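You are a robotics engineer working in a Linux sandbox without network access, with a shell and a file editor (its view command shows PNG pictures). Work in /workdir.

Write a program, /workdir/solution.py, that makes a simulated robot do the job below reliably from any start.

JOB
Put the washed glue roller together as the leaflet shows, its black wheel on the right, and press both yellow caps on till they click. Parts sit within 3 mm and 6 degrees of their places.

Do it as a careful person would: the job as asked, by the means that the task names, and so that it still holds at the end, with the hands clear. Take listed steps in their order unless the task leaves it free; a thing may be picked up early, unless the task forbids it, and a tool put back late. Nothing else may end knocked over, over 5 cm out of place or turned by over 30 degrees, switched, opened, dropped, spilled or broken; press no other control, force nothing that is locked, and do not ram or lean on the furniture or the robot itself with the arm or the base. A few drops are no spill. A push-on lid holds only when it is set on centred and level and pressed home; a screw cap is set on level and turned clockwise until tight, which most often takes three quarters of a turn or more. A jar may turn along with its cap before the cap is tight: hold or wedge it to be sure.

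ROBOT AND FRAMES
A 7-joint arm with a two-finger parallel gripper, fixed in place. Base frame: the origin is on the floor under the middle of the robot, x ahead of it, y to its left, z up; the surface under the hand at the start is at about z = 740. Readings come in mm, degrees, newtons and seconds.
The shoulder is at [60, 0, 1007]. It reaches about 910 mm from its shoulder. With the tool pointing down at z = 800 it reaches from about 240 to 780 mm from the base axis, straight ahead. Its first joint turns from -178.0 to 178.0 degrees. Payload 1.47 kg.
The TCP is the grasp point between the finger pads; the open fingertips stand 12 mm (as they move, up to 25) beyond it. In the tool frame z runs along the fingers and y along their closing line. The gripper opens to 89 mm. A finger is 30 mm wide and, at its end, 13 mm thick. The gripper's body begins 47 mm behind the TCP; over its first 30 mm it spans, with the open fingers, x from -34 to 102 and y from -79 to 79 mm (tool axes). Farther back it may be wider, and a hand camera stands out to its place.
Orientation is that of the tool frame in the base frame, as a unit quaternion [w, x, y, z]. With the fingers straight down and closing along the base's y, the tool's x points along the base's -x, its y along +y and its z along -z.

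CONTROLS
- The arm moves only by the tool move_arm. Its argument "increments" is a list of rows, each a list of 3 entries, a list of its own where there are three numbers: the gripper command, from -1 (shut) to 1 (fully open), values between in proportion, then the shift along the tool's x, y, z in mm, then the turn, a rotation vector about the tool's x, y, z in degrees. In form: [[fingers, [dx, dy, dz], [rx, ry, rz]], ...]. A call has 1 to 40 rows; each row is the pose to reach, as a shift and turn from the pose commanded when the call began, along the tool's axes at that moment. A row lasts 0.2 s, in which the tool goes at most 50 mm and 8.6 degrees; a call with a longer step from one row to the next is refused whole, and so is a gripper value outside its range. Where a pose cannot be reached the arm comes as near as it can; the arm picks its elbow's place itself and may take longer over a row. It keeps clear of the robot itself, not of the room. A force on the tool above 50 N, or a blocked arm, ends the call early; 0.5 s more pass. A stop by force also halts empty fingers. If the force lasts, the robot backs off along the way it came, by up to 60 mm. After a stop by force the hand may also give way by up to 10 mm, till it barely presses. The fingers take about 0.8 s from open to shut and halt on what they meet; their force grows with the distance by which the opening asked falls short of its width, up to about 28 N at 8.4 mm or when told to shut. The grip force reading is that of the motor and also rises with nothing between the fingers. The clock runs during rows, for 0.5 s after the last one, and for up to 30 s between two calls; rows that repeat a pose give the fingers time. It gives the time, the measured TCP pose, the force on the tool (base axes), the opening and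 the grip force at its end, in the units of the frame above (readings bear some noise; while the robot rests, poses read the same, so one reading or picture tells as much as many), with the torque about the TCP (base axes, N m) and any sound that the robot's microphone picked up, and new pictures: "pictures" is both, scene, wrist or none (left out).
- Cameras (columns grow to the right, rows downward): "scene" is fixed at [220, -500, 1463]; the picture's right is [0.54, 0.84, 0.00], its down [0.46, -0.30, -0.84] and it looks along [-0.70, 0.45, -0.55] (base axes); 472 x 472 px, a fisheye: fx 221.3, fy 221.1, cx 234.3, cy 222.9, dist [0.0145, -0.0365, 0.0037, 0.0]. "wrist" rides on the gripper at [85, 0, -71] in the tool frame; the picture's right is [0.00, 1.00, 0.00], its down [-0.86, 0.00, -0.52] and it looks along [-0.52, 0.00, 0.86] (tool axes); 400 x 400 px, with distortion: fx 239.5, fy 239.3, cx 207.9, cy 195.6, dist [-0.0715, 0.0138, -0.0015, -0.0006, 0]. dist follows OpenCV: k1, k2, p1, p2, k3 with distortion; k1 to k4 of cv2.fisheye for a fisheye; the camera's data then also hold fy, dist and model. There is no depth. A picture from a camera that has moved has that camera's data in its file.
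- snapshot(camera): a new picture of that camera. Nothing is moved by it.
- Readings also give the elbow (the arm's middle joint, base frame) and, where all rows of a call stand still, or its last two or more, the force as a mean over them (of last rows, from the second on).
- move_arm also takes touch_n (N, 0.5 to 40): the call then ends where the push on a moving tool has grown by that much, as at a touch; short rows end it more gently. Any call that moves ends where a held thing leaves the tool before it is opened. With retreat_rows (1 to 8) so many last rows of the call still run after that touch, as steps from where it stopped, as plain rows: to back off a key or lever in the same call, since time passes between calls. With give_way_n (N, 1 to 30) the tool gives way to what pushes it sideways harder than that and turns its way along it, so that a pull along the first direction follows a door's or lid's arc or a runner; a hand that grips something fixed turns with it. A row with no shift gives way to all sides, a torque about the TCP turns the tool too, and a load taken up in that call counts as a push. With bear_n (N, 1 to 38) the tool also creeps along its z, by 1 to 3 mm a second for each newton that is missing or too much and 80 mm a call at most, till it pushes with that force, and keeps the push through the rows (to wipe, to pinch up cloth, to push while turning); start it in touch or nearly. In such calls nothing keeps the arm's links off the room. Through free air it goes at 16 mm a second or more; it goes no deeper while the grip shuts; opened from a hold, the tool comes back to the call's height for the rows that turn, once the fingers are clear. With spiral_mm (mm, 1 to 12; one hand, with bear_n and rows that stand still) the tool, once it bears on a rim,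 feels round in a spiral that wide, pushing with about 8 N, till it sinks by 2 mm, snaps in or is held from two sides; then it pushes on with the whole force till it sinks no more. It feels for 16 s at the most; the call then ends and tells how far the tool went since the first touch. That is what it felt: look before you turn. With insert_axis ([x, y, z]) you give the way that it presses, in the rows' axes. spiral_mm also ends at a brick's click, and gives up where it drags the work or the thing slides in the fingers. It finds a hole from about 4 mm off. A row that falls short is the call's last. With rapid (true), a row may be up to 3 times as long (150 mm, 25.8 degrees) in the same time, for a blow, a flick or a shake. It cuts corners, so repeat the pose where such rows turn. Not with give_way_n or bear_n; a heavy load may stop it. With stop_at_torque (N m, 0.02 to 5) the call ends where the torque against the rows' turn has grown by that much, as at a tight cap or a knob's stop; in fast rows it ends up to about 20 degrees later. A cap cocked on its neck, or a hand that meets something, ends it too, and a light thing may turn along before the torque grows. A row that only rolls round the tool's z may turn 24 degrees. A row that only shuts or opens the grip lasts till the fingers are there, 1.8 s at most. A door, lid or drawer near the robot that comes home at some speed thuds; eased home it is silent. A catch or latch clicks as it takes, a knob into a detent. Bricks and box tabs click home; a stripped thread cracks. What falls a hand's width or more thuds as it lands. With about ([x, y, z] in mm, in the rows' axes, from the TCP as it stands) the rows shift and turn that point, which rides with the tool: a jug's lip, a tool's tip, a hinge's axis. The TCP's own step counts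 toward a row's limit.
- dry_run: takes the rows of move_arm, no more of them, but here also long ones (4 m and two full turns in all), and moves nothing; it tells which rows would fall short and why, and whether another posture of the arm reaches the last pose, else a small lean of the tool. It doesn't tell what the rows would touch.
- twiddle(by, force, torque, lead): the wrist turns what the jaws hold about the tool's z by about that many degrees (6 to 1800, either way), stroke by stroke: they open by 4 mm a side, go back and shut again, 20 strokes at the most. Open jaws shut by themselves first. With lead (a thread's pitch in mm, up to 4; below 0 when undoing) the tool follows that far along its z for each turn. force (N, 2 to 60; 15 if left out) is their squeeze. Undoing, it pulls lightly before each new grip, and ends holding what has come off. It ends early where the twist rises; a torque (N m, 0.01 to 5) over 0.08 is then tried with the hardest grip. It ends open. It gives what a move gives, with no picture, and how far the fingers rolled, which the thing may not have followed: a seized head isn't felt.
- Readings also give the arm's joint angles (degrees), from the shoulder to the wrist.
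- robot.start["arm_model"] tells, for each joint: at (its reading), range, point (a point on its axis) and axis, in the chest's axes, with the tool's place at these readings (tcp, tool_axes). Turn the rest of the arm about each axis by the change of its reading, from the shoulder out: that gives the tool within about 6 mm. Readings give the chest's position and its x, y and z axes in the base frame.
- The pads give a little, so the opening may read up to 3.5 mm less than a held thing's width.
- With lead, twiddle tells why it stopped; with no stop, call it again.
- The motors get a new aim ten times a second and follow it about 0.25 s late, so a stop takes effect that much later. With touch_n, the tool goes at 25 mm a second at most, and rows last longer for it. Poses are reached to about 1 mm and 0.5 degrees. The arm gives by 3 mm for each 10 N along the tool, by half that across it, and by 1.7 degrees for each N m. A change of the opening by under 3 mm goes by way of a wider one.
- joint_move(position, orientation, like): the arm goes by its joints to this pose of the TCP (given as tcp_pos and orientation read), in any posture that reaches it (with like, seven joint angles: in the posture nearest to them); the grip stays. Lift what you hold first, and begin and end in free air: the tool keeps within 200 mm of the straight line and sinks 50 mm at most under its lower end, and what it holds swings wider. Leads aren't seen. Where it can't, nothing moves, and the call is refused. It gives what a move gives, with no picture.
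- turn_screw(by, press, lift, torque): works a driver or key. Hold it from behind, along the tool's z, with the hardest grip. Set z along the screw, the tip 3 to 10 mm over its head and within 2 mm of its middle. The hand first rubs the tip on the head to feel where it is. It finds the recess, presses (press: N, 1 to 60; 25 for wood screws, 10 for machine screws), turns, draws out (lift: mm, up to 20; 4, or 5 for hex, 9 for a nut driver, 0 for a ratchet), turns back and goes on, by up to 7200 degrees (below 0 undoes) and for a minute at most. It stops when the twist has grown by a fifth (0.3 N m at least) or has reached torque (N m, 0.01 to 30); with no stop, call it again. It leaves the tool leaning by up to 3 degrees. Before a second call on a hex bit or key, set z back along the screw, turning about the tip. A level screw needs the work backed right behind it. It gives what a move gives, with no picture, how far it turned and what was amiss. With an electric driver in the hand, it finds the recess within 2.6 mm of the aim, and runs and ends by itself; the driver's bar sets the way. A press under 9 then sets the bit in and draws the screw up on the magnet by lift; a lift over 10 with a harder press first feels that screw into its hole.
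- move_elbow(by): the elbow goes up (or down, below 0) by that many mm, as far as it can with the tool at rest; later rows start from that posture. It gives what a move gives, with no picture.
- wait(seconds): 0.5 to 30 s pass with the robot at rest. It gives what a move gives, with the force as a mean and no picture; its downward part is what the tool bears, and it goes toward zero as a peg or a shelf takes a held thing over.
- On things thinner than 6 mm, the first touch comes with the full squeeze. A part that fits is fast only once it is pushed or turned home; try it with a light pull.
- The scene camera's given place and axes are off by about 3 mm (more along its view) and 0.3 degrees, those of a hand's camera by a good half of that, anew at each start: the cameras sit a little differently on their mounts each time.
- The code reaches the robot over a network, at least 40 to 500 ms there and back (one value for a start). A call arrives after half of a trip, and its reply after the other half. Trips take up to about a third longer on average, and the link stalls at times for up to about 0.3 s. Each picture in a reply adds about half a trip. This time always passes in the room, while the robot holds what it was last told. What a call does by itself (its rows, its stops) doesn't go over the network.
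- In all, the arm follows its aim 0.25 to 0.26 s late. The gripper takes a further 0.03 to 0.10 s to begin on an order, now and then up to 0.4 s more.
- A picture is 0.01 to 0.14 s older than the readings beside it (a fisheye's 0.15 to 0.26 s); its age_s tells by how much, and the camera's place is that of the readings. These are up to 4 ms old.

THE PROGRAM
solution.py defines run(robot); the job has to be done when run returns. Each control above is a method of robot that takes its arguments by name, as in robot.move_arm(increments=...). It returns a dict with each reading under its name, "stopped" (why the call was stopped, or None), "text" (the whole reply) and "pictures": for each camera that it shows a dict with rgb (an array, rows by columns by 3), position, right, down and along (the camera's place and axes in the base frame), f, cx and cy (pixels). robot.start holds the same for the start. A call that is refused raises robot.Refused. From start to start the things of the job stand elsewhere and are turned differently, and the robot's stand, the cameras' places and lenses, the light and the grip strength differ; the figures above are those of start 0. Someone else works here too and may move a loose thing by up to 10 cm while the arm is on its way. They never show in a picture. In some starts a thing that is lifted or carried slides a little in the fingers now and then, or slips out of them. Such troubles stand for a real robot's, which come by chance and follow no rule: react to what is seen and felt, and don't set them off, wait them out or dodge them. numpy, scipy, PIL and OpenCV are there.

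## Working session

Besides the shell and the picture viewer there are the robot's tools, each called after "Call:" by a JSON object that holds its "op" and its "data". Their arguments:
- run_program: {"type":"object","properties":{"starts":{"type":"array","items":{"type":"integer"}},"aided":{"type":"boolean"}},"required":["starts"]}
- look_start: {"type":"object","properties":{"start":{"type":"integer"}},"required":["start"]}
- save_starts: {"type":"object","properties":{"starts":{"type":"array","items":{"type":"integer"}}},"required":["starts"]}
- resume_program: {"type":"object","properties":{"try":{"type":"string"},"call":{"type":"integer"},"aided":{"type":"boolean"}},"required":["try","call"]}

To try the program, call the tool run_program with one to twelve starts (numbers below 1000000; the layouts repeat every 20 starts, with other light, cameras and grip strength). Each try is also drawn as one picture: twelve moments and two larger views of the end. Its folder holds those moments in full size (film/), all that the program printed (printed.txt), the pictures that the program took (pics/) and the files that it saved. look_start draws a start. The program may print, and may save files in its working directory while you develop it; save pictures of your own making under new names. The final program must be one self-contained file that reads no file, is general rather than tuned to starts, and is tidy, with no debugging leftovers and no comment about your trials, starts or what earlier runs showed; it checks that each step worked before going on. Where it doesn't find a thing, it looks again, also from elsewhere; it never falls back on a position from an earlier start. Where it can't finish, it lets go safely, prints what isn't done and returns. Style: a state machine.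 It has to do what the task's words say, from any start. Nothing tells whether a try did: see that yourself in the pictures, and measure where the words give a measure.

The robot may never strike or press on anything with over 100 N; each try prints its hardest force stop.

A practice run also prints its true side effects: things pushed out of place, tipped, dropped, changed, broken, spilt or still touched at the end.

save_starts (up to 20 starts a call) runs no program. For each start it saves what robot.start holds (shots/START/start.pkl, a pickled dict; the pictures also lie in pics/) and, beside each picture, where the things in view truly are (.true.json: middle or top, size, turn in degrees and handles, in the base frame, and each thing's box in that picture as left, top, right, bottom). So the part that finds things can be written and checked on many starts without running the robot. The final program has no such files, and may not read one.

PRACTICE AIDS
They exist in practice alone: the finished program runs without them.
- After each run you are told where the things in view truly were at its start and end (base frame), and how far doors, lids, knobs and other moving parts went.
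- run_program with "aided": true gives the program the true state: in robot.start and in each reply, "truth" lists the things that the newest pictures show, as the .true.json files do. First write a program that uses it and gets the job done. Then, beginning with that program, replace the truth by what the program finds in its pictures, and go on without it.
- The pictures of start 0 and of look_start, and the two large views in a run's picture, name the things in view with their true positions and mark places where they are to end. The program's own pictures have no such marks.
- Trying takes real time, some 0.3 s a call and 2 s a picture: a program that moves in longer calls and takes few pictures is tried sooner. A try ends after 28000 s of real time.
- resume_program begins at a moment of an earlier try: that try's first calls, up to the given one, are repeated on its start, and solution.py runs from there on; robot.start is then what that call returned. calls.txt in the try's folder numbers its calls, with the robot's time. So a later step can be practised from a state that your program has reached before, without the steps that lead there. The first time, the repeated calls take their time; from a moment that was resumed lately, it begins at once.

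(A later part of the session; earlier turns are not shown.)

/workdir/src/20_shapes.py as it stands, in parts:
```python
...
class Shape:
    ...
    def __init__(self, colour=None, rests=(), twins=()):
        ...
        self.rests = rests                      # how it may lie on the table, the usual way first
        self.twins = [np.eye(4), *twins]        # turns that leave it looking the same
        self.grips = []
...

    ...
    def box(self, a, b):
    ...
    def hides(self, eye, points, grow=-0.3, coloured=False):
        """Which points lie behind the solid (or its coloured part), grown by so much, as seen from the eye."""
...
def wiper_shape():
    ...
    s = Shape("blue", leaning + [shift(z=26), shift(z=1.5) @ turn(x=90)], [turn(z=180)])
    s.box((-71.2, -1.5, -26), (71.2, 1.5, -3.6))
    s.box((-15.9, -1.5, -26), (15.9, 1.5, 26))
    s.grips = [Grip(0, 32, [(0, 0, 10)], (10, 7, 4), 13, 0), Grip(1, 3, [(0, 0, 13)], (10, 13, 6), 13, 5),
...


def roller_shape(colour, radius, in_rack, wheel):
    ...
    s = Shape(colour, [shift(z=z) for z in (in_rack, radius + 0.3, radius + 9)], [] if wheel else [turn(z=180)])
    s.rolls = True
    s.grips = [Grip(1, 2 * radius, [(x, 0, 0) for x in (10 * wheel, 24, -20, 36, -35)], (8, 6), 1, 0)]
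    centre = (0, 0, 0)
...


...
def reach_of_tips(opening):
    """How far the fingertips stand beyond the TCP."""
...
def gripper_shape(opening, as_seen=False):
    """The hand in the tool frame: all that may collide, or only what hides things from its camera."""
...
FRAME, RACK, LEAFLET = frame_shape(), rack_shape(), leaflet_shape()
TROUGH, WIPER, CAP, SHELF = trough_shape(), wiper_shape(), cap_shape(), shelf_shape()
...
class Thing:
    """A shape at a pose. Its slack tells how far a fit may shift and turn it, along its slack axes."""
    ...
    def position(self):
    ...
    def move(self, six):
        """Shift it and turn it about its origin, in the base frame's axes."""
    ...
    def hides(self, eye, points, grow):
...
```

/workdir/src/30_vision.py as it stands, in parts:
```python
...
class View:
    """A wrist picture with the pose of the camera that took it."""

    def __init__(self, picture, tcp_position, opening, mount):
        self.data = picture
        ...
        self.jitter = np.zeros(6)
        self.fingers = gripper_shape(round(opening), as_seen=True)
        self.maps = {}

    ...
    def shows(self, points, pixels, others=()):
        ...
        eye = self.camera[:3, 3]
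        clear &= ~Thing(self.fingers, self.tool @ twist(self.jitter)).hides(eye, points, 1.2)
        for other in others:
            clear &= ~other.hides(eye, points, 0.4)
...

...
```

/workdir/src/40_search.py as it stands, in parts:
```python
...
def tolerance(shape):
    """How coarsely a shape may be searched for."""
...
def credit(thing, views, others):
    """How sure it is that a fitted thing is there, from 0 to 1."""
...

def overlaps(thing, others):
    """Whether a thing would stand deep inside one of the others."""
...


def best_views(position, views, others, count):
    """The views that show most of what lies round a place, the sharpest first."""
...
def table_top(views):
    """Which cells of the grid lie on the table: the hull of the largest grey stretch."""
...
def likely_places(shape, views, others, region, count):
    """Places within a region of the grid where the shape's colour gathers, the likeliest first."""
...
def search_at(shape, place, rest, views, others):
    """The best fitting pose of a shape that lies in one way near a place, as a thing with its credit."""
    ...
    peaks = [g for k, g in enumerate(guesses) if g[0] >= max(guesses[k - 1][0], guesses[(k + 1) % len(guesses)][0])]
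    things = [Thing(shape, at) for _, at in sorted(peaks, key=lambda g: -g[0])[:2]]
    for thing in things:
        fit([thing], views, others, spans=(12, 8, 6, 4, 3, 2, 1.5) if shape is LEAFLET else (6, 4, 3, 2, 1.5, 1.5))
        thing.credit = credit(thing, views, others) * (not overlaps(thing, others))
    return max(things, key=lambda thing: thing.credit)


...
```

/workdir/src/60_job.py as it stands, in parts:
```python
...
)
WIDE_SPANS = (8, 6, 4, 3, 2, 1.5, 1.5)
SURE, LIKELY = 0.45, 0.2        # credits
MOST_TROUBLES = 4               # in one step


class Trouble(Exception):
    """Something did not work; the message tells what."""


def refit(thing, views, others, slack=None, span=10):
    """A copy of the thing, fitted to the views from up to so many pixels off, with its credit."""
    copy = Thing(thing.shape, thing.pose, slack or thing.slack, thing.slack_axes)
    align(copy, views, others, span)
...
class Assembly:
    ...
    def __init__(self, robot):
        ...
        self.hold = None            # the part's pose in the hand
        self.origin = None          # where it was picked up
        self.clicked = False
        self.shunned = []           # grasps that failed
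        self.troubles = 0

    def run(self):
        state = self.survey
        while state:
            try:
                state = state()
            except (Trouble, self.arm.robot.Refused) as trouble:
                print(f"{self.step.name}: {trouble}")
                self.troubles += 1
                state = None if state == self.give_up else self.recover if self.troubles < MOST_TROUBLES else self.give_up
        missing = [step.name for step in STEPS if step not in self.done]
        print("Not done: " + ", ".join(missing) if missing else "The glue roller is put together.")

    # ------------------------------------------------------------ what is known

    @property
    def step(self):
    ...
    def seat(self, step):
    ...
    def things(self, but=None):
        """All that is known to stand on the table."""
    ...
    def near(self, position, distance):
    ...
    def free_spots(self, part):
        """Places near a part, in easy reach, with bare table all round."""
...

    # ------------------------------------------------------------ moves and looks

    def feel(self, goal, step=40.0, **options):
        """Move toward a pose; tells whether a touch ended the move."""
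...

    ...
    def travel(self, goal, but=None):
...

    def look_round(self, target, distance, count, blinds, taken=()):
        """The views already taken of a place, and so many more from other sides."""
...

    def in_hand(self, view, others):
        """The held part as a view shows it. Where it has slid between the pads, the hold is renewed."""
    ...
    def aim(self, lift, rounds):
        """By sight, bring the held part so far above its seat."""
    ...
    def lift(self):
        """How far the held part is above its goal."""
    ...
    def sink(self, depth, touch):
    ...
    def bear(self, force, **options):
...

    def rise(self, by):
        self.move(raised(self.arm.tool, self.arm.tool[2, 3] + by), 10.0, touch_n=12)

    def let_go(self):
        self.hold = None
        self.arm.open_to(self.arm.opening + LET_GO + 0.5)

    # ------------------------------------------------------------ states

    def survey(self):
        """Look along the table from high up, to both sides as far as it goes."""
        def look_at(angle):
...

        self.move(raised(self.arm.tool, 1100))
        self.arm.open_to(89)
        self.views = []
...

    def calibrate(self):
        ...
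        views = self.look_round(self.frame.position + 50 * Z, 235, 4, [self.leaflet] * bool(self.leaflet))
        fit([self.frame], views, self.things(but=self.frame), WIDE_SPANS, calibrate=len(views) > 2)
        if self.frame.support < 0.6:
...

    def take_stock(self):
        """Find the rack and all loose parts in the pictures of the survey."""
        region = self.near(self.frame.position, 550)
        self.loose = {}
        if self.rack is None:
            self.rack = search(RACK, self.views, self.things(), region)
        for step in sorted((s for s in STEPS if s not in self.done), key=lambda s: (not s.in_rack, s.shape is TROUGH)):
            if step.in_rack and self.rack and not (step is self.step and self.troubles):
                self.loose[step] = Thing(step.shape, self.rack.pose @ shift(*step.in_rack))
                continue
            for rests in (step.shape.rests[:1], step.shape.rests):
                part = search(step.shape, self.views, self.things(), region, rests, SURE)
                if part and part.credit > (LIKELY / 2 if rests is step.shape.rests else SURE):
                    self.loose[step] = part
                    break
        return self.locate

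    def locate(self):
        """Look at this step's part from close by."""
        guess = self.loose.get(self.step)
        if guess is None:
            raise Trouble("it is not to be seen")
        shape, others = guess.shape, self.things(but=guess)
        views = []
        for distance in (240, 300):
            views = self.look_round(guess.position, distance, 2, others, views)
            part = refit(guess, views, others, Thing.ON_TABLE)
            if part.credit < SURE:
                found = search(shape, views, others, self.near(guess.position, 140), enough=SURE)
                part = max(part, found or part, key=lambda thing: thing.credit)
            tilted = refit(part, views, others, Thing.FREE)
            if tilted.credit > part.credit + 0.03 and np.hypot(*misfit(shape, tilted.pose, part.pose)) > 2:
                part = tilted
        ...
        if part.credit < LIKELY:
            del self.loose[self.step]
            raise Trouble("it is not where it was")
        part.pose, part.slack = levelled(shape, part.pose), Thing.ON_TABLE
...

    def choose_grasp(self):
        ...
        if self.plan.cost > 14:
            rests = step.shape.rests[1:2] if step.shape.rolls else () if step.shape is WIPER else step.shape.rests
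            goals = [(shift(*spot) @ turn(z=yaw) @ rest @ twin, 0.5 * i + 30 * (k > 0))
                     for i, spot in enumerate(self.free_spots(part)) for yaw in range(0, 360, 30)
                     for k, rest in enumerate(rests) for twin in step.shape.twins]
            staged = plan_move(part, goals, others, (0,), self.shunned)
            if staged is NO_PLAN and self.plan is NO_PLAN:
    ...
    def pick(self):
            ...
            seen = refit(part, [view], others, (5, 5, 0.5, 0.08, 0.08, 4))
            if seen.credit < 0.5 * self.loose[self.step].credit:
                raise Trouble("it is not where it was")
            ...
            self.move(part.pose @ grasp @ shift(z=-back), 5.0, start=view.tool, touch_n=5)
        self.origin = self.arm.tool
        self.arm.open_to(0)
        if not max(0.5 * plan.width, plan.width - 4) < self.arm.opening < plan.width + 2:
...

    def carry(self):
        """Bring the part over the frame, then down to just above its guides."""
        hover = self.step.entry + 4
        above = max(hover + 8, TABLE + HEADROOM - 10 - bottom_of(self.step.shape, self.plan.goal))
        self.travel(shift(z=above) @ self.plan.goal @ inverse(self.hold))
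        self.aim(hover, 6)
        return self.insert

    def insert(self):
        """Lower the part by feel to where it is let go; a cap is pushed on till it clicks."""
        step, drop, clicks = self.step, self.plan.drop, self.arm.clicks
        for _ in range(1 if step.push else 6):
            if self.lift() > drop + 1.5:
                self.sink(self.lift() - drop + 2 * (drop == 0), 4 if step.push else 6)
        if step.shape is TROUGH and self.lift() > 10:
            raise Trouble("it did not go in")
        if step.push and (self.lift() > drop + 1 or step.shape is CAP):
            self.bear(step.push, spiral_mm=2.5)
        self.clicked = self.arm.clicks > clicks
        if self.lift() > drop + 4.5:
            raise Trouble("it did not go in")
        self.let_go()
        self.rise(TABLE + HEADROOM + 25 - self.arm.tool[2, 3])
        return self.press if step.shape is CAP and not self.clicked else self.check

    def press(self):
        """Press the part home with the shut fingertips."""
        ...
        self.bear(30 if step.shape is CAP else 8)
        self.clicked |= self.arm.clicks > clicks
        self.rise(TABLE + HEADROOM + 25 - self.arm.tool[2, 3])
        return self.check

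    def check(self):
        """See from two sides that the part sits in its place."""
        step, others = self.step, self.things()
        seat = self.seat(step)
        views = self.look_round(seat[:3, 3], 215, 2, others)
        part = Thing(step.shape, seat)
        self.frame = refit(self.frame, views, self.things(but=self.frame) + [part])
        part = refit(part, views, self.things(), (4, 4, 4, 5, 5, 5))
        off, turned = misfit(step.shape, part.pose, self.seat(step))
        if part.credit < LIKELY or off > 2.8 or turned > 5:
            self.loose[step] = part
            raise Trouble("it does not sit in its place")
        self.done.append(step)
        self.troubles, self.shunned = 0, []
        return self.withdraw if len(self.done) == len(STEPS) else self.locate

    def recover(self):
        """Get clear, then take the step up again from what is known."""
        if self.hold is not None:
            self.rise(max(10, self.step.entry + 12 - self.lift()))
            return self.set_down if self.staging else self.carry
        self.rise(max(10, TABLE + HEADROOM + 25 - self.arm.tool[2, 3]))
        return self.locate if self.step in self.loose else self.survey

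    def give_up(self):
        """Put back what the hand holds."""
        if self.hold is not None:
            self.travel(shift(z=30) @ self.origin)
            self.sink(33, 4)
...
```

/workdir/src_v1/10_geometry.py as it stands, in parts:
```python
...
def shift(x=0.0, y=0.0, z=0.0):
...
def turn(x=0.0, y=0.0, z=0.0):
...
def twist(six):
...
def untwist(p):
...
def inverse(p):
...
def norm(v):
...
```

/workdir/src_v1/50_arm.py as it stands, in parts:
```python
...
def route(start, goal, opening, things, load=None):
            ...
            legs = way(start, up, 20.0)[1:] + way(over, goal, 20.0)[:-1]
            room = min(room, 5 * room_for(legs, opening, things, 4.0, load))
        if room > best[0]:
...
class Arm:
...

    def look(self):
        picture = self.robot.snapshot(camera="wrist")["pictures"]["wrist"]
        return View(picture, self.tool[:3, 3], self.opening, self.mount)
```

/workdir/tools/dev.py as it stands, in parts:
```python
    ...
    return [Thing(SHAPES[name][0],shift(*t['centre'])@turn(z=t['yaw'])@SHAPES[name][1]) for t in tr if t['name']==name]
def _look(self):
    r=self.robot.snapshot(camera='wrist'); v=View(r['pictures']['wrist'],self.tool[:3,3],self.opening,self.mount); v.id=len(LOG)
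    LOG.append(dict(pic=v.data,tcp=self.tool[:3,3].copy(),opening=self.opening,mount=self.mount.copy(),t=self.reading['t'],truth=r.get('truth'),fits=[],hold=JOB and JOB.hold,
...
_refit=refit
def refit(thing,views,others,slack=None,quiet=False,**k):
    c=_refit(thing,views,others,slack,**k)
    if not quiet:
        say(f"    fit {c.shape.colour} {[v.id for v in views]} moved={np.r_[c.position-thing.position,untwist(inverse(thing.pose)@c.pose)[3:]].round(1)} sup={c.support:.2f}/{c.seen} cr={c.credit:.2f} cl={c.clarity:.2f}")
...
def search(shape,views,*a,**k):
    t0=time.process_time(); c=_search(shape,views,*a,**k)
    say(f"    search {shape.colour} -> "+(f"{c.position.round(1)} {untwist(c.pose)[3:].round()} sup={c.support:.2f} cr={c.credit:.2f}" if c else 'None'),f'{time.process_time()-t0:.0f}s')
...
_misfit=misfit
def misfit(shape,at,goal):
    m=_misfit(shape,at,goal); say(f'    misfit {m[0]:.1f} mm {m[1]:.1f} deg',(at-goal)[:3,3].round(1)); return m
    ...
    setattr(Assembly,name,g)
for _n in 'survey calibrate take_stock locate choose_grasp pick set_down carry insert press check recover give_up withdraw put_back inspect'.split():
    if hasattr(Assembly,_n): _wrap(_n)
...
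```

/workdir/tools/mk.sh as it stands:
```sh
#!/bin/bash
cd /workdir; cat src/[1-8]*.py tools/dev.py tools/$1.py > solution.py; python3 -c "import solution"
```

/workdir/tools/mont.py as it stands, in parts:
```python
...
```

Call:
{"op": "run_program", "data": {"starts": [9], "aided": true}}

```text
start 9: the program ran to its end; ended at 272 s after 135 calls; force stops 0; side effects: gr wiper is still touched; picture: runs/017_start9/film.png
truly, at the start (base frame, mm): roller frame middle [332.0, 447.0, 793.0], turned -17.0 degrees; glue trough middle [16.0, 578.0, 754.0], turned 150.0 degrees; glue wiper middle [522.0, 324.0, 774.0], turned -45.0 degrees; brass roller middle [419.0, 208.0, 778.0], turned -45.0 degrees; rubber roller middle [469.0, 271.0, 774.0], turned -45.0 degrees; feed shelf middle [80.0, 649.0, 745.0], turned 139.0 degrees; bearing cap middle [246.0, 671.0, 750.0], turned -102.0 degrees; bearing cap middle [188.0, 513.0, 750.0], turned 89.0 degrees; roller leaflet middle [571.0, 602.0, 873.0], turned -49.0 degrees
truly, at the end (base frame, mm): roller frame middle [332.0, 447.0, 793.0], turned -17.0 degrees; glue trough middle [337.0, 459.0, 766.0], turned -18.0 degrees; glue wiper middle [343.0, 483.0, 875.0], turned -17.0 degrees; brass roller middle [419.0, 208.0, 778.0], turned -45.0 degrees; rubber roller middle [469.0, 271.0, 774.0], turned -45.0 degrees; feed shelf middle [80.0, 649.0, 745.0], turned 139.0 degrees; bearing cap middle [246.0, 671.0, 750.0], turned -102.0 degrees; bearing cap middle [188.0, 513.0, 750.0], turned 89.0 degrees; roller leaflet middle [571.0, 602.0, 873.0], turned -49.0 degrees
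0 aimed [ 0.3  0.1 61.7  0.2  0.1  0.1] hold [ 0.3 -0.6 -0.1 -0.2 -0.2  0.3] [0.0, -1.0, 0.6] [0.0, 0.02, -0.03] fr [-0.4 -1.2  0.4]
  touch 57.0
  spiral [ 0.6  1.   1.4  0.2  0.1 -0.1] hold [ 0.3  0.8  1.6 -1.6 -0.2  0.2] [-1.3, 0.0, 0.8] [0.03, 0.03, -0.02] fr [-0.5 -0.4 -0.1]
1 aimed [-0.2  0.2 61.  -0.3 -0.3  0. ] hold [ 0.3 -0.6 -0.  -0.4 -0.2  0.3] [0.0, -0.3, -0.1] [0.01, 0.0, -0.01] fr [ 0.2 -0.6 -0.3]
  free 48.5
  spiral [-0.   0.8  1.2  0.3 -0.1  0.1] hold [ 0.3  0.6  1.4 -1.4 -0.2  0.4] [0.5, 1.0, 1.0] [-0.01, -0.02, 0.03] fr [-0.7 -0.9 -0.5]
2 aimed [-0.3  0.2 60.9  0.  -0.1  0.1] hold [ 0.2 -0.6  0.1 -0.5 -0.1  0.3] [0.0, 0.6, 0.0] [-0.02, -0.02, 0.0] fr [ 0.3 -0.2 -0.3]
  free 48.7
  giveway [ 0.1  1.6  4.1 -1.  -0.1  0.1] hold [ 0.2  0.8  1.6 -1.5 -0.1  0.3] [-0.4, -0.2, -0.7] [0.02, -0.01, 0.0] fr [-0.8  0.2  0.4]
3 aimed [-0.2  0.5 60.6  0.3 -0.2  0.1] hold [ 0.2 -0.6 -0.  -0.3 -0.1  0.3] [-0.7, -0.1, 0.2] [-0.03, 0.03, -0.03] fr [-0.1 -1.2  0.2]
  free 48.4
  spiral [ 0.2  0.8  1.2  0.  -0.2  0.2] hold [ 0.2  0.6  1.6 -1.8 -0.1  0.6] [-0.5, 0.9, 0.2] [0.04, 0.0, 0.02] fr [ 0.  -0.8 -0.4]
4 aimed [-0.4  0.  61.   0.3  0.3  0.1] hold [ 0.1 -0.7  0.  -0.5 -0.   0.5] [0.0, 0.0, 0.1] [0.02, -0.03, -0.01] fr [-0.6 -0.2  0.2]
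  free 48.8
  giveway [-0.7  1.   4.9 -1.   0.2  0.2] hold [ 0.1  0.6  1.6 -1.8 -0.   0.5] [-0.2, -1.0, 0.1] [0.02, -0.03, 0.0] fr [ 0.8 -0.9 -0.2]
5 aimed [ 0.3  0.2 60.8  0.5 -0.2  0.1] hold [ 0.1 -0.7 -0.  -0.5 -0.   0.5] [0.0, -0.3, 0.1] [0.02, -0.03, 0.0] fr [ 0.4 -0.6 -0.6]
  free 47.9
  spiral [-0.7  0.6  1.   0.5 -0.2  0.2] hold [ 0.1  0.4  1.4 -1.5  0.   1. ] [0.1, 0.4, -0.3] [0.0, -0.02, -0.03] fr [ 0.3 -0.6  0.4]
Not done: wiper, brass roller, rubber roller, right cap, left cap, shelf
```

```bash
cd /workdir && python3 - <<'E'
p='src/40_search.py'; s=open(p).read()
s=s.replace('''    things = [Thing(shape, at) for _, at in sorted(peaks, key=lambda g: -g[0])[:2]]
    for thing in things:
        fit([thing], views, others, spans=(12, 8, 6, 4, 3, 2, 1.5) if shape is LEAFLET else (6, 4, 3, 2, 1.5, 1.5))
        thing.credit = credit(thing, views, others) * (not overlaps(thing, others))
    return max(things, key=lambda thing: thing.credit)
''','''    things = [refit(Thing(shape, at), views, others, span=4 + tolerance(shape))
              for _, at in sorted(peaks, key=lambda g: -g[0])[:2]]
    for thing in things:
        thing.credit *= (not overlaps(thing, others)) * (1.0 if rest is shape.rests[0] else 0.85)
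    return max(things, key=lambda thing: thing.credit)
''')
j=open('src/60_job.py').read(); a=j.index('def refit('); b=j.index('def misfit'); r=j[a:b]; j=j[:a]+j[b:]
j=j.replace("WIDE_SPANS = (8, 6, 4, 3, 2, 1.5, 1.5)\n","").replace("        fit([self.frame], views, self.things(but=self.frame), WIDE_SPANS, calibrate=len(views) > 2)","        self.frame = refit(self.frame, views, self.things(but=self.frame))\n        fit([self.frame], views, self.things(but=self.frame), (5, 4, 3, 2, 1.5, 1.5), calibrate=len(views) > 2)")
open('src/60_job.py','w').write(j)
s=s.replace("def overlaps(",r+"def overlaps(")
open(p,'w').write(s)
p='tools/dev.py'; s=open(p).read()
s=s.replace("    if not quiet:","    if not quiet and not INSEARCH:").replace("t0=time.process_time(); c=_search(shape,views,*a,**k)","global INSEARCH\n    t0=time.process_time(); INSEARCH=True; c=_search(shape,views,*a,**k); INSEARCH=False").replace("LOG=[]; ","LOG=[]; INSEARCH=False; ")
open(p,'w').write(s)
E
export OMP_NUM_THREADS=1 OPENBLAS_NUM_THREADS=1; (python3 tools/t3.py "range(120,130)" > out/t3a.txt &  python3 tools/t3.py "range(130,140)" > out/t3b.txt; wait); cat out/t3a.txt out/t3b.txt; grep -n "search grey" -B3 runs/015_start7/log.txt | tail -12
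```

```text
120 |le   2/0  0.72 1|fr   1/0  0.88 8|ra   1/0  0.74 9|ro   1/0  0.50 3|ro   1/0  0.70 2|wi   0/1  0.26 10|sh   2/0  0.87 2|tr   3/0  0.69 2|ca   1/1  0.81 1|ca   1/0  0.72 1
121 |le   3/0  0.47 5|fr   2/0  0.81 5|ra   4/0  0.53 18|ro   4/0  0.38 16|ro   3/1  0.58 2|wi  13/1  0.39 6|sh   4/0  0.93 1|tr   5/0  0.57 1|ca   3/2  0.55 1|ca   3/2  0.62 1
122 |le    ? 0.69 1|fr   4/0  0.90 5|ra   4/0  0.73 7|ro   3/0  0.41 16|ro   4/0  0.51 1|wi   4/0  0.53 1|sh   4/0  0.78 1|tr   5/0  0.82 1|ca   4/2  0.70 1|ca   3/1  0.66 1
123 |le    ? 0.90 1|fr   1/0  0.89 5|ra   2/0  0.84 8|ro   2/0  0.42 17|ro   1/0  0.49 2|wi   2/0  0.48 1|sh   1/0  0.88 1|tr 849/2  0.56 1|ca   1/0  0.72 1|ca   1/1  0.70 1
124 |le   2/0  0.56 1|fr   2/0  0.76 5|ra   4/0  0.70 4|ro   2/0  0.44 15|ro   2/0  0.56 1|wi   4/0  0.27 6|sh   4/0  0.85 1|tr   3/1  0.71 1|ca   3/1  0.63 1|ca   3/1  0.62 1
125 |le   4/0  0.66 1|fr   5/0  0.79 6|ra   5/0  0.74 4|ro   5/0  0.39 15|ro   5/0  0.52 1|wi   4/0  0.09 6|sh   2/1  0.76 1|tr   7/1  0.68 1|ca   3/1  0.59 1|ca   2/2  0.52 3
126 |le   2/0  0.85 1|fr   2/0  0.79 6|ra   1/0  0.66 13|ro   2/0  0.36 15|ro   1/0  0.54 2|wi   3/0  0.20 7|sh   2/0  0.93 1|tr   3/0  0.56 1|ca   1/1  0.66 1|ca   2/3  0.67 1
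127 |le   0/0  0.74 1|fr   1/1  0.92 5|ra   1/0  0.80 6|ro   0/0  0.42 15|ro   1/0  0.65 1|wi   7/0  0.25 6|sh   1/0  0.95 1|tr   2/0  0.79 1|ca   0/0  0.76 1|ca   2/0  0.75 1
128 |le   1/0  0.67 1|fr   1/0  0.88 4|ra   1/1  0.67 7|ro   1/0  0.42 14|ro   0/0  0.53 1|wi   1/0  0.19 7|sh   1/0  0.89 1|tr   2/0  0.68 1|ca   1/3  0.71 1|ca   2/2  0.64 1
129 |le   3/0  0.76 1|fr   0/0  0.88 5|ra   1/0  0.70 6|ro   1/0  0.42 14|ro   2/0  0.54 1|wi   1/0  0.22 7|sh   1/0  0.96 1|tr   3/0  0.62 1|ca   1/2  0.77 1|ca   1/1  0.54 3
130 |le   2/0  0.56 1|fr   3/0  0.82 7|ra   1/0  0.76 15|ro   3/0  0.41 20|ro   3/0  0.55 4|wi   3/0  0.41 8|sh   3/0  0.82 1|tr 990/23 0.58 2|ca   1/0  0.79 1|ca   3/2  0.72 1
131 |le   2/0  0.76 1|fr   2/0  0.87 5|ra   1/0  0.68 8|ro   1/1  0.38 15|ro   2/0  0.54 1|wi   2/0  0.45 7|sh   3/0  0.90 1|tr   2/0  0.82 2|ca   3/0  0.83 1|ca   3/0  0.56 1
132 |le   2/0  0.59 1|fr   4/0  0.82 5|ra   3/0  0.68 4|ro   4/0  0.43 16|ro   3/0  0.48 2|wi   3/1  0.24 6|sh   3/1  0.73 1|tr   2/0  0.70 1|ca   1/0  0.55 1|ca   3/4  0.58 4
133 |le    ? 0.77 1|fr   3/0  0.90 6|ra   4/0  0.76 7|ro   4/0  0.39 17|ro   3/0  0.50 2|wi   3/0  0.35 7|sh   2/0  0.96 1|tr   0/0  0.77 2|ca   2/0  0.69 1|ca   2/2  0.76 1
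134 |le    ? 0.65 1|fr   3/0  0.88 5|ra   1/0  0.73 7|ro   1/0  0.43 15|ro   1/0  0.47 1|wi   0/0  0.52 1|sh   3/0  0.87 1|tr 853/88 0.55 1|ca   2/1  0.78 1|ca   2/1  0.74 1
135 |le   3/0  0.79 1|fr   3/0  0.93 5|ra   3/0  0.80 7|ro   3/1  0.39 14|ro   4/0  0.51 1|wi   2/0  0.31 8|sh   3/0  0.97 1|tr 1022/2  0.51 6|ca   4/0  0.85 1|ca   4/2  0.79 1
136 |le   1/0  0.51 4|fr   1/1  0.87 5|ra   3/0  0.80 7|ro   3/0  0.40 15|ro   1/0  0.72 1|wi   1/0  0.19 6|sh   1/0  0.93 1|tr   1/0  0.79 1|ca   2/2  0.74 1|ca   1/0  0.68 1
137 |le   3/0  0.64 1|fr   3/0  0.88 5|ra   2/0  0.75 6|ro   1/0  0.39 14|ro   1/0  0.52 1|wi   1/0  0.26 6|sh   2/0  0.94 1|tr   2/0  0.74 2|ca   2/2  0.57 1|ca   2/1  0.73 1
138 |le   1/0  0.58 1|fr   1/0  0.87 5|ra   2/0  0.70 4|ro   0/0  0.46 3|ro   1/0  0.59 1|wi   2/0  0.20 6|sh   1/0  0.93 1|tr   2/0  0.68 1|ca   2/0  0.73 1|ca   1/1  0.72 1
139 |le   4/0  0.68 1|fr   1/1  0.87 5|ra   1/0  0.82 7|ro   1/0  0.45 15|ro   0/0  0.69 1|wi   8/1  0.14 7|sh   1/0  0.94 1|tr   1/0  0.78 1|ca   1/2  0.69 1|ca   1/0  0.72 1
17-    search yellow -> [197.3 642.6 749.8] [  0.  -0. 153.] sup=0.74 cr=0.63 1s
18-    search yellow -> [230.6 704.6 749.8] [ 0. -0. 28.] sup=0.84 cr=0.63 1s
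19-    search beech -> [143.9 536.4 744.8] [  0.   0. 134.] sup=1.00 cr=0.97 1s
20:    search grey -> [ 87.9 448.7 754. ] [  0.   0. 113.] sup=0.51 cr=0.48 1s
```

```bash
cd /workdir && cat > tools/t12.py <<'E'
exec(open('/workdir/tools/off.py').read())
ims=[]
for s in (123,130,134,135):
    V,L=load(f'start{s}'); tr=alltruth(L); reg=table_top(V)&(norm(GRID[...,:2]-SHOULDER[:2])<950)
    known=[t for n in SHAPES if n!='glue trough' for t in truths(tr,n)]; known.append(Thing(RACK,shift(z=-34)@truths(tr,'rubber roller')[0].pose)); known.append(search(LEAFLET,V,[],reg)); T=truths(tr,'glue trough')[0]
    out=[]
    for pl in likely_places(TROUGH,V,known,reg,6):
        t=search_at(TROUGH,pl,TROUGH.rests[0],V,known); out.append(t)
    print(s,[('%.0f'%norm(t.position-T.position),'%.0f'%norm(t.position-known[0].position),'%.2f %.2f %.2f %d'%(t.credit,t.support,t.clarity,t.seen)) for t in out])
    t=max((t for t in out if norm(t.position-T.position)>20),key=lambda t:t.credit); v=best_views(t.position,V,known,1)[0]; ims.append(draw(v,[t],1))
mont(ims,4,'out/a.png',1)
E
export OMP_NUM_THREADS=1 OPENBLAS_NUM_THREADS=1; python3 tools/t12.py; grep -l "search grey.*\n" runs/015*/log.txt; grep -H "search grey" runs/015*/log.txt | cut -c1-120
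```

```text
123 [('852', '691', '0.57 0.62 0.27 342'), ('1', '180', '0.72 0.73 0.42 701'), ('2', '181', '0.75 0.77 0.41 738'), ('2', '180', '0.74 0.76 0.42 701'), ('881', '716', '0.51 0.56 0.23 382'), ('1', '180', '0.72 0.74 0.42 701')]
130 [('991', '760', '0.56 0.61 0.27 407'), ('991', '760', '0.56 0.61 0.28 408'), ('986', '757', '0.49 0.59 0.26 381'), ('4', '238', '0.70 0.79 0.43 500'), ('991', '760', '0.55 0.60 0.27 408'), ('4', '238', '0.68 0.77 0.43 500')]
134 [('879', '719', '0.55 0.62 0.26 424'), ('3', '228', '0.71 0.73 0.44 698'), ('3', '228', '0.69 0.71 0.43 723'), ('3', '228', '0.69 0.71 0.44 698'), ('880', '720', '0.59 0.66 0.28 412'), ('855', '705', '0.48 0.54 0.28 352')]
135 [('1022', '763', '0.50 0.54 0.25 645'), ('999', '740', '0.52 0.54 0.25 621'), ('1079', '820', '0.40 0.54 0.24 424'), ('999', '740', '0.46 0.50 0.25 617'), ('1082', '824', '0.37 0.51 0.24 402'), ('998', '740', '0.48 0.51 0.25 617')]
runs/015_start4/log.txt:    search grey -> [367.7 327.1 754. ] [ -0.   0. 164.] sup=0.76 cr=0.60 3s
runs/015_start5/log.txt:    search grey -> [334.3 276.4 754. ] [ 0. -0. 70.] sup=0.74 cr=0.69 2s
runs/015_start5/log.txt:    search grey -> [327.6 260.7 753.5] [149. 101.   0.] sup=0.63 cr=0.58 3s
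runs/015_start5/log.txt:    search grey -> [340.2 265.7 754.1] [-0.  0. 46.] sup=0.75 cr=0.67 3s
runs/015_start7/log.txt:    search grey -> [ 87.9 448.7 754. ] [  0.   0. 113.] sup=0.51 cr=0.48 1s
runs/015_start9/log.txt:    search grey -> [ 21.  577.6 754. ] [ -0.   0. 150.] sup=0.61 cr=0.56 1s
runs/015_start9/log.txt:    search grey -> [ 16.1 577.3 754.2] [ -0.   0. 150.] sup=0.85 cr=0.71 18sgrep: warning: stray \ before n
```

View /workdir/out/a.png

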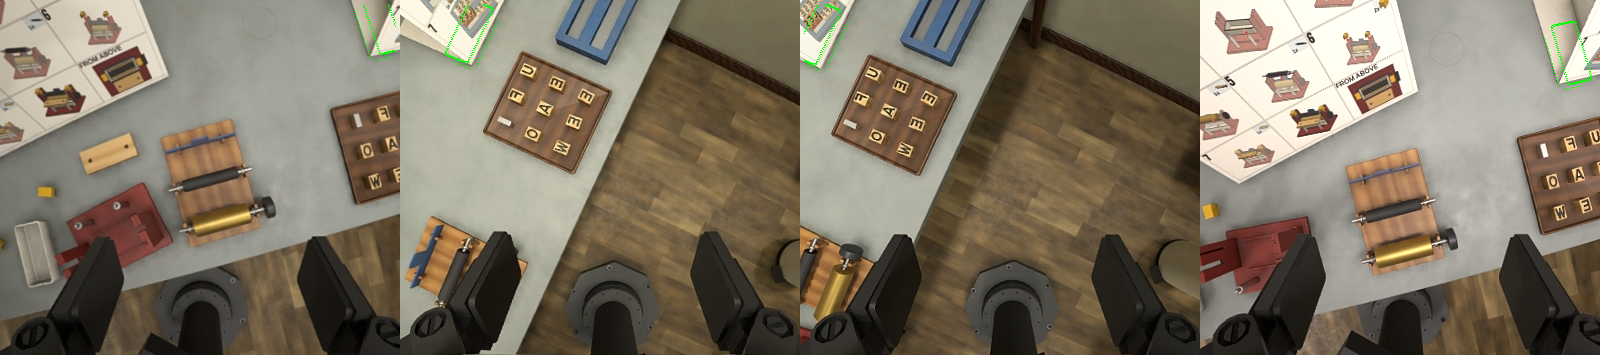

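```bash
cd /workdir && python3 - <<'E'
p='src/60_job.py'; s=open(p).read()
def rep(a,b,n=1):
    global s
    assert s.count(a)>=1,a
    s=s.replace(a,b)
def method(name,new):
    global s
    a=s.index(f'    def {name}(');  b=s.index('\n    def ',a+5) if '\n    def ' in s[a+5:] else s.index('\n\ndef run')
    t=s[a:b]
    if '# -----' in t: b=a+t.index('\n    # -----')
    s=s[:a]+new.rstrip('\n')+'\n'+s[b:]
rep('''class Trouble(Exception):
    """Something did not work; the message tells what."""
''','''class Trouble(Exception):
    """Something did not work. The message tells what; a state may be named that puts it right."""

    def __init__(self, message, remedy=None):
        super().__init__(message)
        self.remedy = remedy
''')
rep("MOST_TROUBLES = 4 ","MOST_TROUBLES = 6 ")
rep('''        self.troubles = 0

    def run''','''        self.barren = []            # places where a part seemed to be and was not
        self.troubles = 0
        self.remedy = None

    def run''')
method('run','''    def run(self):
        state = self.survey
        while state:
            try:
                state = state()
            except (Trouble, self.arm.robot.Refused) as trouble:
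                print(f"{self.step.name}: {trouble}")
                self.troubles += 1
                self.remedy = getattr(trouble, "remedy", None)
                state = self.recover if self.troubles < MOST_TROUBLES else self.give_up
                if self.troubles > MOST_TROUBLES + 2:
                    break
        missing = [step.name for step in STEPS if step not in self.done]
        print("Not done: " + ", ".join(missing) if missing else "The glue roller is put together.")
''')
method('look_round','''    def look(self):
        """A view of the room, past whatever the hand holds."""
        return self.arm.look(None if self.hold is None else Thing(self.step.shape, self.hold))

    def look_round(self, target, distance, count, blinds, taken=()):
        """The views already taken of a place, and so many more from other sides."""
        views = list(taken)
        if self.arm.grip < 1 and self.hold is None:
            self.arm.open_to(89)
        for tool in viewpoints(target, distance, count, self.things(), blinds, taken):
            self.travel(tool)
            views.append(self.look())
        if not views:
            raise Trouble("there is no place to look from")
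        return views
''')
method('aim','''    def aim(self, lift):
        """By sight, bring the held part so far above its seat."""
        goal_in_frame = inverse(self.frame.pose) @ self.plan.goal
        for patience in range(6):
            view = self.arm.look()
            others = self.things(but=self.frame)
            part = self.in_hand(view, others + [self.frame])
            frame = refit(self.frame, [view], others + [part], (3, 3, 1, 0.08, 0.08, 1), span=7)
            if frame.support < 0.55 or frame.credit < LIKELY:
                raise Trouble("the frame is not where it was", self.find_frame)
            goal = shift(z=lift) @ frame.pose @ goal_in_frame
            error = untwist(inverse(part.pose) @ goal)
            if part.shape.rolls:
                goal = goal @ turn(x=-error[3])
                error[3] = 0
            off = goal[:3, 3] - part.position
            if norm(off[:2]) < 0.5 + 0.1 * patience and abs(off[2]) < 2 and norm(error[3:]) * part.shape.radius < 50:
                return
            self.move(goal @ inverse(part.pose) @ view.tool, 10.0, start=view.tool, touch_n=8)
''')
method('sink','''    def sink(self, depth, touch, **options):
        return self.feel(shift(z=-depth) @ self.arm.tool, 3.0 if depth > 15 else 1.5, touch_n=touch, **options)
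''')
method('rise','''    def rise(self, by):
        self.move(raised(self.arm.tool, self.arm.tool[2, 3] + by), 5.0, give_way_n=3, touch_n=20)

    def get_clear(self):
        """Lift the hand, and what it holds, above all that stands on the table."""
        lowest = self.arm.tool[2, 3] - reach_of_tips(0)
        if self.hold is not None:
            lowest = min(lowest, bottom_of(self.step.shape, self.arm.tool @ self.hold))
        if lowest < TABLE + HEADROOM - 15:
            self.rise(TABLE + HEADROOM - 10 - lowest)
''')
rep('''        self.move(raised(self.arm.tool, 1100))
        self.arm.open_to(89)''','''        self.move(raised(self.arm.tool, 1100))
        self.arm.open_to(89)''')
method('take_stock','''    def take_stock(self):
        """Find the rack and all loose parts in the pictures of the survey."""
        region = self.near(self.frame.position, 550)
        self.loose = {}
        if self.rack is None:
            self.leaflet = search(LEAFLET, self.views, [self.frame], region)
            self.rack = search(RACK, self.views, self.things(), region)
        for place in self.barren:
            region &= ~self.near(place, 40)
        for step in sorted((s for s in STEPS if s not in self.done), key=lambda s: (not s.in_rack, s.shape is TROUGH)):
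            if step.in_rack and self.rack and not (step is self.step and self.troubles):
                self.loose[step] = Thing(step.shape, self.rack.pose @ shift(*step.in_rack))
                continue
            for rests in (step.shape.rests[:1], step.shape.rests):
                part = search(step.shape, self.views, self.things(), region, rests)
                if part and part.credit > (LIKELY / 2 if rests is step.shape.rests else SURE):
                    self.loose[step] = part
                    break
        return self.locate

    def find_frame(self):
        """Look for the frame round where it was, with the part still in the hand."""
        views = self.look_round(self.frame.position, 330, 3, [])
        others = [thing for thing in (self.rack, self.leaflet, *self.loose.values()) if thing]
        frame = max(refit(self.frame, views, self.things(but=self.frame)),
                    search(FRAME, views, others, self.near(self.frame.position, 200)), key=credit_of)
        if frame.credit < LIKELY:
            raise Trouble("the frame is not to be seen", self.put_aside)
        self.plan = self.plan._replace(goal=frame.pose @ inverse(self.frame.pose) @ self.plan.goal)
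        self.frame = frame
        return self.carry
''')
rep('''                found = search(shape, views, others, self.near(guess.position, 140), enough=SURE)
                part = max(part, found or part, key=lambda thing: thing.credit)''','''                part = max(part, search(shape, views, others, self.near(guess.position, 140), enough=SURE), key=credit_of)''')
rep('''            del self.loose[self.step]
            raise Trouble("it is not where it was")''','''            self.barren.append(self.loose.pop(self.step).position)
            raise Trouble("it is not where it was")''')
rep('''            rests = step.shape.rests[1:2] if step.shape.rolls else () if step.shape is WIPER else step.shape.rests
            goals = [(shift(*spot) @ turn(z=yaw) @ rest @ twin, 0.5 * i + 30 * (k > 0))
                     for i, spot in enumerate(self.free_spots(part)) for yaw in range(0, 360, 30)
                     for k, rest in enumerate(rests) for twin in step.shape.twins]
''','''            goals = self.resting_places(part)
''')
rep('''    # ------------------------------------------------------------ moves and looks
''','''    def resting_places(self, part):
        """Poses in which a part can be left on the table, each with a cost."""
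        shape = part.shape
        return [(shift(*spot) @ turn(z=yaw) @ rest @ twin, 0.5 * i + 30 * (k > 0))
                for i, spot in enumerate(self.free_spots(part)) for yaw in range(0, 360, 30)
                for k, rest in enumerate(shape.steady_rests) for twin in shape.twins]

    # ------------------------------------------------------------ moves and looks
''')
rep("if seen.credit < 0.5 * self.loose[self.step].credit:","if seen.credit < 0.5 * min(self.loose[self.step].credit, 0.6):")
rep("        self.origin = self.arm.tool\n","")
rep("        self.origin = None          # where it was picked up\n","")
method('set_down','''    def put_aside(self):
        """Plan to leave the held part on the table, to start the step afresh."""
        part = Thing(self.step.shape, self.arm.tool @ self.hold)
        costs = []
        for rest, cost in self.resting_places(part):
            for goal in likenesses(part.shape, rest):
                tool = goal @ inverse(self.hold)
                costs.append((cost + strain(tool) + (lean_of(tool) / 16) ** 2, goal, tool))
        for cost, goal, tool in sorted(costs, key=lambda option: option[0]):
            if cost < np.inf and way_out(tool, self.plan.width, self.things(), (0, 4))[0] < np.inf:
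                self.plan, self.staging = self.plan._replace(goal=goal), True
                return self.set_down
        raise Trouble("there is no room to put it down")

    def set_down(self):
        """Stand the part on the free spot of the plan."""
        goal = self.plan.goal
        self.travel(shift(z=25) @ goal @ inverse(self.hold))
        self.in_hand(self.arm.look(), self.things())
        self.move(shift(z=10) @ goal @ inverse(self.hold), 5.0, touch_n=4)
        self.sink(15, 3)
        self.let_go()
        self.loose[self.step] = Thing(self.step.shape, goal)
        self.rise(40)
        return self.locate if self.troubles < MOST_TROUBLES else self.withdraw
''')
method('carry','''    def carry(self):
        """Bring the part over the frame, then down to just above its guides."""
        hover = self.step.entry + 4
        above = max(hover + 8, TABLE + HEADROOM - 10 - bottom_of(self.step.shape, self.plan.goal))
        self.travel(shift(z=above) @ self.plan.goal @ inverse(self.hold))
        self.aim(hover)
        return self.insert
''')
method('insert','''    def insert(self):
        """Lower the part by feel to where it is let go; a cap is pushed on till it clicks."""
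        step, drop, clicks = self.step, self.plan.drop, self.arm.clicks
        self.sink(min(12, self.lift() - drop + 2), 3)
        if step.entry - 8 < self.lift() > drop + 6 and step.shape is not TROUGH:
            self.bear(6, spiral_mm=2.5) if step.shape is WIPER else self.sink(6, 6, give_way_n=2)
        for _ in range(3):
            if step.entry - 3 > self.lift() > drop + 1.5:
                self.sink(self.lift() - drop + 2 * (drop == 0), 6, give_way_n=2)
        if step.push and self.lift() < 12 + drop and (self.lift() > drop + 1 or step.shape is CAP):
            self.bear(step.push, spiral_mm=2.5)
        self.clicked = self.arm.clicks > clicks
        if self.lift() > drop + 4.5:
            raise Trouble("it did not go in", self.put_aside if self.troubles % 3 == 2 else None)
        self.let_go()
        self.get_clear()
        return self.press if step.shape is CAP and not self.clicked else self.check
''')
rep('''        self.clicked |= self.arm.clicks > clicks
        self.rise(TABLE + HEADROOM + 25 - self.arm.tool[2, 3])''','''        self.clicked |= self.arm.clicks > clicks
        self.get_clear()''')
method('check','''    def check(self):
        """See from two sides that the part sits in its place."""
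        step = self.step
        views = self.look_round(self.seat(step)[:3, 3], 215, 2, self.things())
        frame = refit(self.frame, views, self.things(but=self.frame) + [Thing(step.shape, self.seat(step))])
        if frame.credit < LIKELY:
            raise Trouble("the frame is not where it was", self.survey)
        self.frame = frame
        part = refit(Thing(step.shape, self.seat(step)), views, self.things(), (4, 4, 4, 5, 5, 5))
        off, turned = misfit(step.shape, part.pose, self.seat(step))
        proud = part.position[2] - self.seat(step)[2, 3]
        if part.credit < LIKELY or off > 2.8 or turned > 5 or step.shape is CAP and not self.clicked and proud > 1:
            self.loose[step] = part
            nearly = part.credit > LIKELY and off < 8 and proud > 1 and self.troubles % 3 < 2
            raise Trouble("it does not sit in its place", self.press if nearly else None)
        self.loose.pop(step, None)
        self.done.append(step)
        self.troubles, self.shunned, self.barren = 0, [], []
        return self.withdraw if len(self.done) == len(STEPS) else self.locate
''')
method('recover','''    def recover(self):
        """Get clear, then take the step up again from what is known."""
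        self.get_clear()
        if self.hold is not None:
            return self.remedy or (self.set_down if self.staging else self.carry)
        return self.remedy or (self.locate if self.step in self.loose else self.survey)
''')
method('give_up','''    def give_up(self):
        self.get_clear()
        return self.withdraw if self.hold is None else self.put_aside
''')
rep('''def misfit(''','''def credit_of(thing):
    return thing.credit if thing else 0.0


def misfit(''')
open(p,'w').write(s)

p='src/50_arm.py'; s=open(p).read()
rep('''    def look(self):
        picture = self.robot.snapshot(camera="wrist")["pictures"]["wrist"]
        return View(picture, self.tool[:3, 3], self.opening, self.mount)''','''    def look(self, load=None):
        picture = self.robot.snapshot(camera="wrist")["pictures"]["wrist"]
        return View(picture, self.tool[:3, 3], self.opening, self.mount, load)''')
rep("room = min(room, 5 * room_for(legs, opening, things, 4.0, load))","room = min(room, max(1, 5 * room_for(legs, opening, things, 4.0, load)))")
open(p,'w').write(s)
p='src/30_vision.py'; s=open(p).read()
rep("tcp_position, opening, mount):","tcp_position, opening, mount, load=None):")
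rep("        self.fingers = gripper_shape(round(opening), as_seen=True)\n","        self.riders = [Thing(gripper_shape(round(opening), as_seen=True), np.eye(4))] + [load] * bool(load)\n")
rep("        clear &= ~Thing(self.fingers, self.tool @ twist(self.jitter)).hides(eye, points, 1.2)\n","        for rider in self.riders:\n            clear &= ~Thing(rider.shape, self.tool @ twist(self.jitter) @ rider.pose).hides(eye, points, 1.2)\n")
open(p,'w').write(s)
p='src/20_shapes.py'; s=open(p).read()
rep("        self.twins = [","        self.steady_rests = rests               # how it may be left there\n        self.twins = [")
rep("    s.box((-71.2, -1.5, -26), (71.2, 1.5, -3.6))\n","    s.steady_rests = s.rests[-2:-1]\n    s.box((-71.2, -1.5, -26), (71.2, 1.5, -3.6))\n")
rep("    s.rolls = True\n","    s.rolls, s.steady_rests = True, s.rests[1:2]\n")
open(p,'w').write(s)
p='tools/dev.py'; s=open(p).read()
rep("def _look(self):","def _look(self,load=None):"); rep("self.opening,self.mount); v.id","self.opening,self.mount,load); v.id"); rep("put_back inspect","put_aside find_frame")
open(p,'w').write(s)
E
tools/mk.sh none
```

```text
(no output)
```

Call:
{"op": "run_program", "data": {"starts": [4,5,7,9], "aided": true}}

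```text
start 4: the program ran to its end; ended at 510 s after 261 calls; force stops 0; side effects: none; picture: runs/018_start4/film.png
truly, at the start (base frame, mm): roller frame middle [428.0, 67.0, 793.0], turned -83.0 degrees; glue trough middle [368.0, 325.0, 754.0], turned 163.0 degrees; glue wiper middle [498.0, -190.0, 774.0], turned -90.0 degrees; brass roller middle [344.0, -199.0, 778.0], turned -90.0 degrees; rubber roller middle [424.0, -190.0, 774.0], turned -90.0 degrees; feed shelf middle [512.0, 362.0, 745.0], turned -117.0 degrees; bearing cap middle [473.0, 265.0, 750.0], turned 29.0 degrees; bearing cap middle [539.0, 215.0, 750.0], turned 28.0 degrees; roller leaflet middle [705.0, 17.0, 873.0], turned -96.0 degrees
truly, at the end (base frame, mm): roller frame middle [428.0, 67.0, 793.0], turned -83.0 degrees; glue trough middle [440.0, 70.0, 766.0], turned 97.0 degrees; glue wiper middle [465.0, 71.0, 814.0], turned -83.0 degrees; brass roller middle [443.0, 59.0, 796.0], turned -83.0 degrees; rubber roller middle [442.0, 69.0, 828.0], turned -83.0 degrees; feed shelf middle [386.0, 61.0, 811.0], turned -83.0 degrees; bearing cap middle [432.0, 140.0, 849.0], turned -83.0 degrees; bearing cap middle [450.0, -3.0, 849.0], turned -83.0 degrees; roller leaflet middle [705.0, 17.0, 873.0], turned -96.0 degrees
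The glue roller is put together.

start 5: the program ran to its end; ended at 658 s after 333 calls; force stops 0; side effects: none; picture: runs/018_start5/film.png
truly, at the start (base frame, mm): roller frame middle [389.0, -26.0, 793.0], turned -97.0 degrees; glue trough middle [336.0, 273.0, 754.0], turned 69.0 degrees; glue wiper middle [498.0, -240.0, 774.0], turned -90.0 degrees; brass roller middle [344.0, -249.0, 778.0], turned -90.0 degrees; rubber roller middle [424.0, -240.0, 774.0], turned -90.0 degrees; feed shelf middle [507.0, 288.0, 745.0], turned -85.0 degrees; bearing cap middle [439.0, 217.0, 750.0], turned -69.0 degrees; bearing cap middle [467.0, 143.0, 750.0], turned -132.0 degrees; roller leaflet middle [686.0, 55.0, 873.0], turned -93.0 degrees
truly, at the end (base frame, mm): roller frame middle [389.0, -26.0, 793.0], turned -97.0 degrees; glue trough middle [402.0, -26.0, 766.0], turned -97.0 degrees; glue wiper middle [427.0, -31.0, 814.0], turned -97.0 degrees; brass roller middle [401.0, -36.0, 796.0], turned -97.0 degrees; rubber roller middle [403.0, -27.0, 828.0], turned -97.0 degrees; feed shelf middle [346.0, -21.0, 811.0], turned 83.0 degrees; bearing cap middle [411.0, 44.0, 849.0], turned -98.0 degrees; bearing cap middle [393.0, -99.0, 849.0], turned -97.0 degrees; roller leaflet middle [686.0, 55.0, 873.0], turned -93.0 degrees
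rubber roller: it did not go in
rubber roller: it did not go in
The glue roller is put together.

start 7: the program ran to its end; ended at 512 s after 265 calls; force stops 0; side effects: none; picture: runs/018_start7/film.png
truly, at the start (base frame, mm): roller frame middle [307.0, 409.0, 793.0], turned -31.0 degrees; glue trough middle [85.0, 459.0, 754.0], turned -67.0 degrees; glue wiper middle [522.0, 253.0, 774.0], turned -45.0 degrees; brass roller middle [419.0, 138.0, 778.0], turned -45.0 degrees; rubber roller middle [469.0, 201.0, 774.0], turned -45.0 degrees; feed shelf middle [145.0, 536.0, 745.0], turned -46.0 degrees; bearing cap middle [198.0, 643.0, 750.0], turned 154.0 degrees; bearing cap middle [231.0, 704.0, 750.0], turned -152.0 degrees
truly, at the end (base frame, mm): roller frame middle [307.0, 409.0, 793.0], turned -31.0 degrees; glue trough middle [314.0, 421.0, 766.0], turned 150.0 degrees; glue wiper middle [327.0, 442.0, 814.0], turned -31.0 degrees; brass roller middle [322.0, 416.0, 796.0], turned -31.0 degrees; rubber roller middle [314.0, 421.0, 828.0], turned -30.0 degrees; feed shelf middle [286.0, 372.0, 811.0], turned -31.0 degrees; bearing cap middle [376.0, 385.0, 849.0], turned 149.0 degrees; bearing cap middle [252.0, 458.0, 849.0], turned 149.0 degrees; roller leaflet middle [534.0, 537.0, 873.0], turned -39.0 degrees
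The glue roller is put together.

start 9: the program ran to its end; ended at 689 s after 294 calls; force stops 0; side effects: none; picture: runs/018_start9/film.png
truly, at the start (base frame, mm): roller frame middle [332.0, 447.0, 793.0], turned -17.0 degrees; glue trough middle [16.0, 578.0, 754.0], turned 150.0 degrees; glue wiper middle [522.0, 324.0, 774.0], turned -45.0 degrees; brass roller middle [419.0, 208.0, 778.0], turned -45.0 degrees; rubber roller middle [469.0, 271.0, 774.0], turned -45.0 degrees; feed shelf middle [80.0, 649.0, 745.0], turned 139.0 degrees; bearing cap middle [246.0, 671.0, 750.0], turned -102.0 degrees; bearing cap middle [188.0, 513.0, 750.0], turned 89.0 degrees; roller leaflet middle [571.0, 602.0, 873.0], turned -49.0 degrees
truly, at the end (base frame, mm): roller frame middle [332.0, 446.0, 793.0], turned -17.0 degrees; glue trough middle [334.0, 459.0, 766.0], turned -18.0 degrees; glue wiper middle [343.0, 482.0, 814.0], turned -17.0 degrees; brass roller middle [345.0, 456.0, 796.0], turned -17.0 degrees; rubber roller middle [335.0, 460.0, 828.0], turned -17.0 degrees; feed shelf middle [319.0, 405.0, 811.0], turned -17.0 degrees; bearing cap middle [405.0, 437.0, 849.0], turned 164.0 degrees; bearing cap middle [267.0, 480.0, 849.0], turned -17.0 degrees; roller leaflet middle [571.0, 602.0, 873.0], turned -49.0 degrees
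brass roller: it slipped out of the fingers
The glue roller is put together.
```

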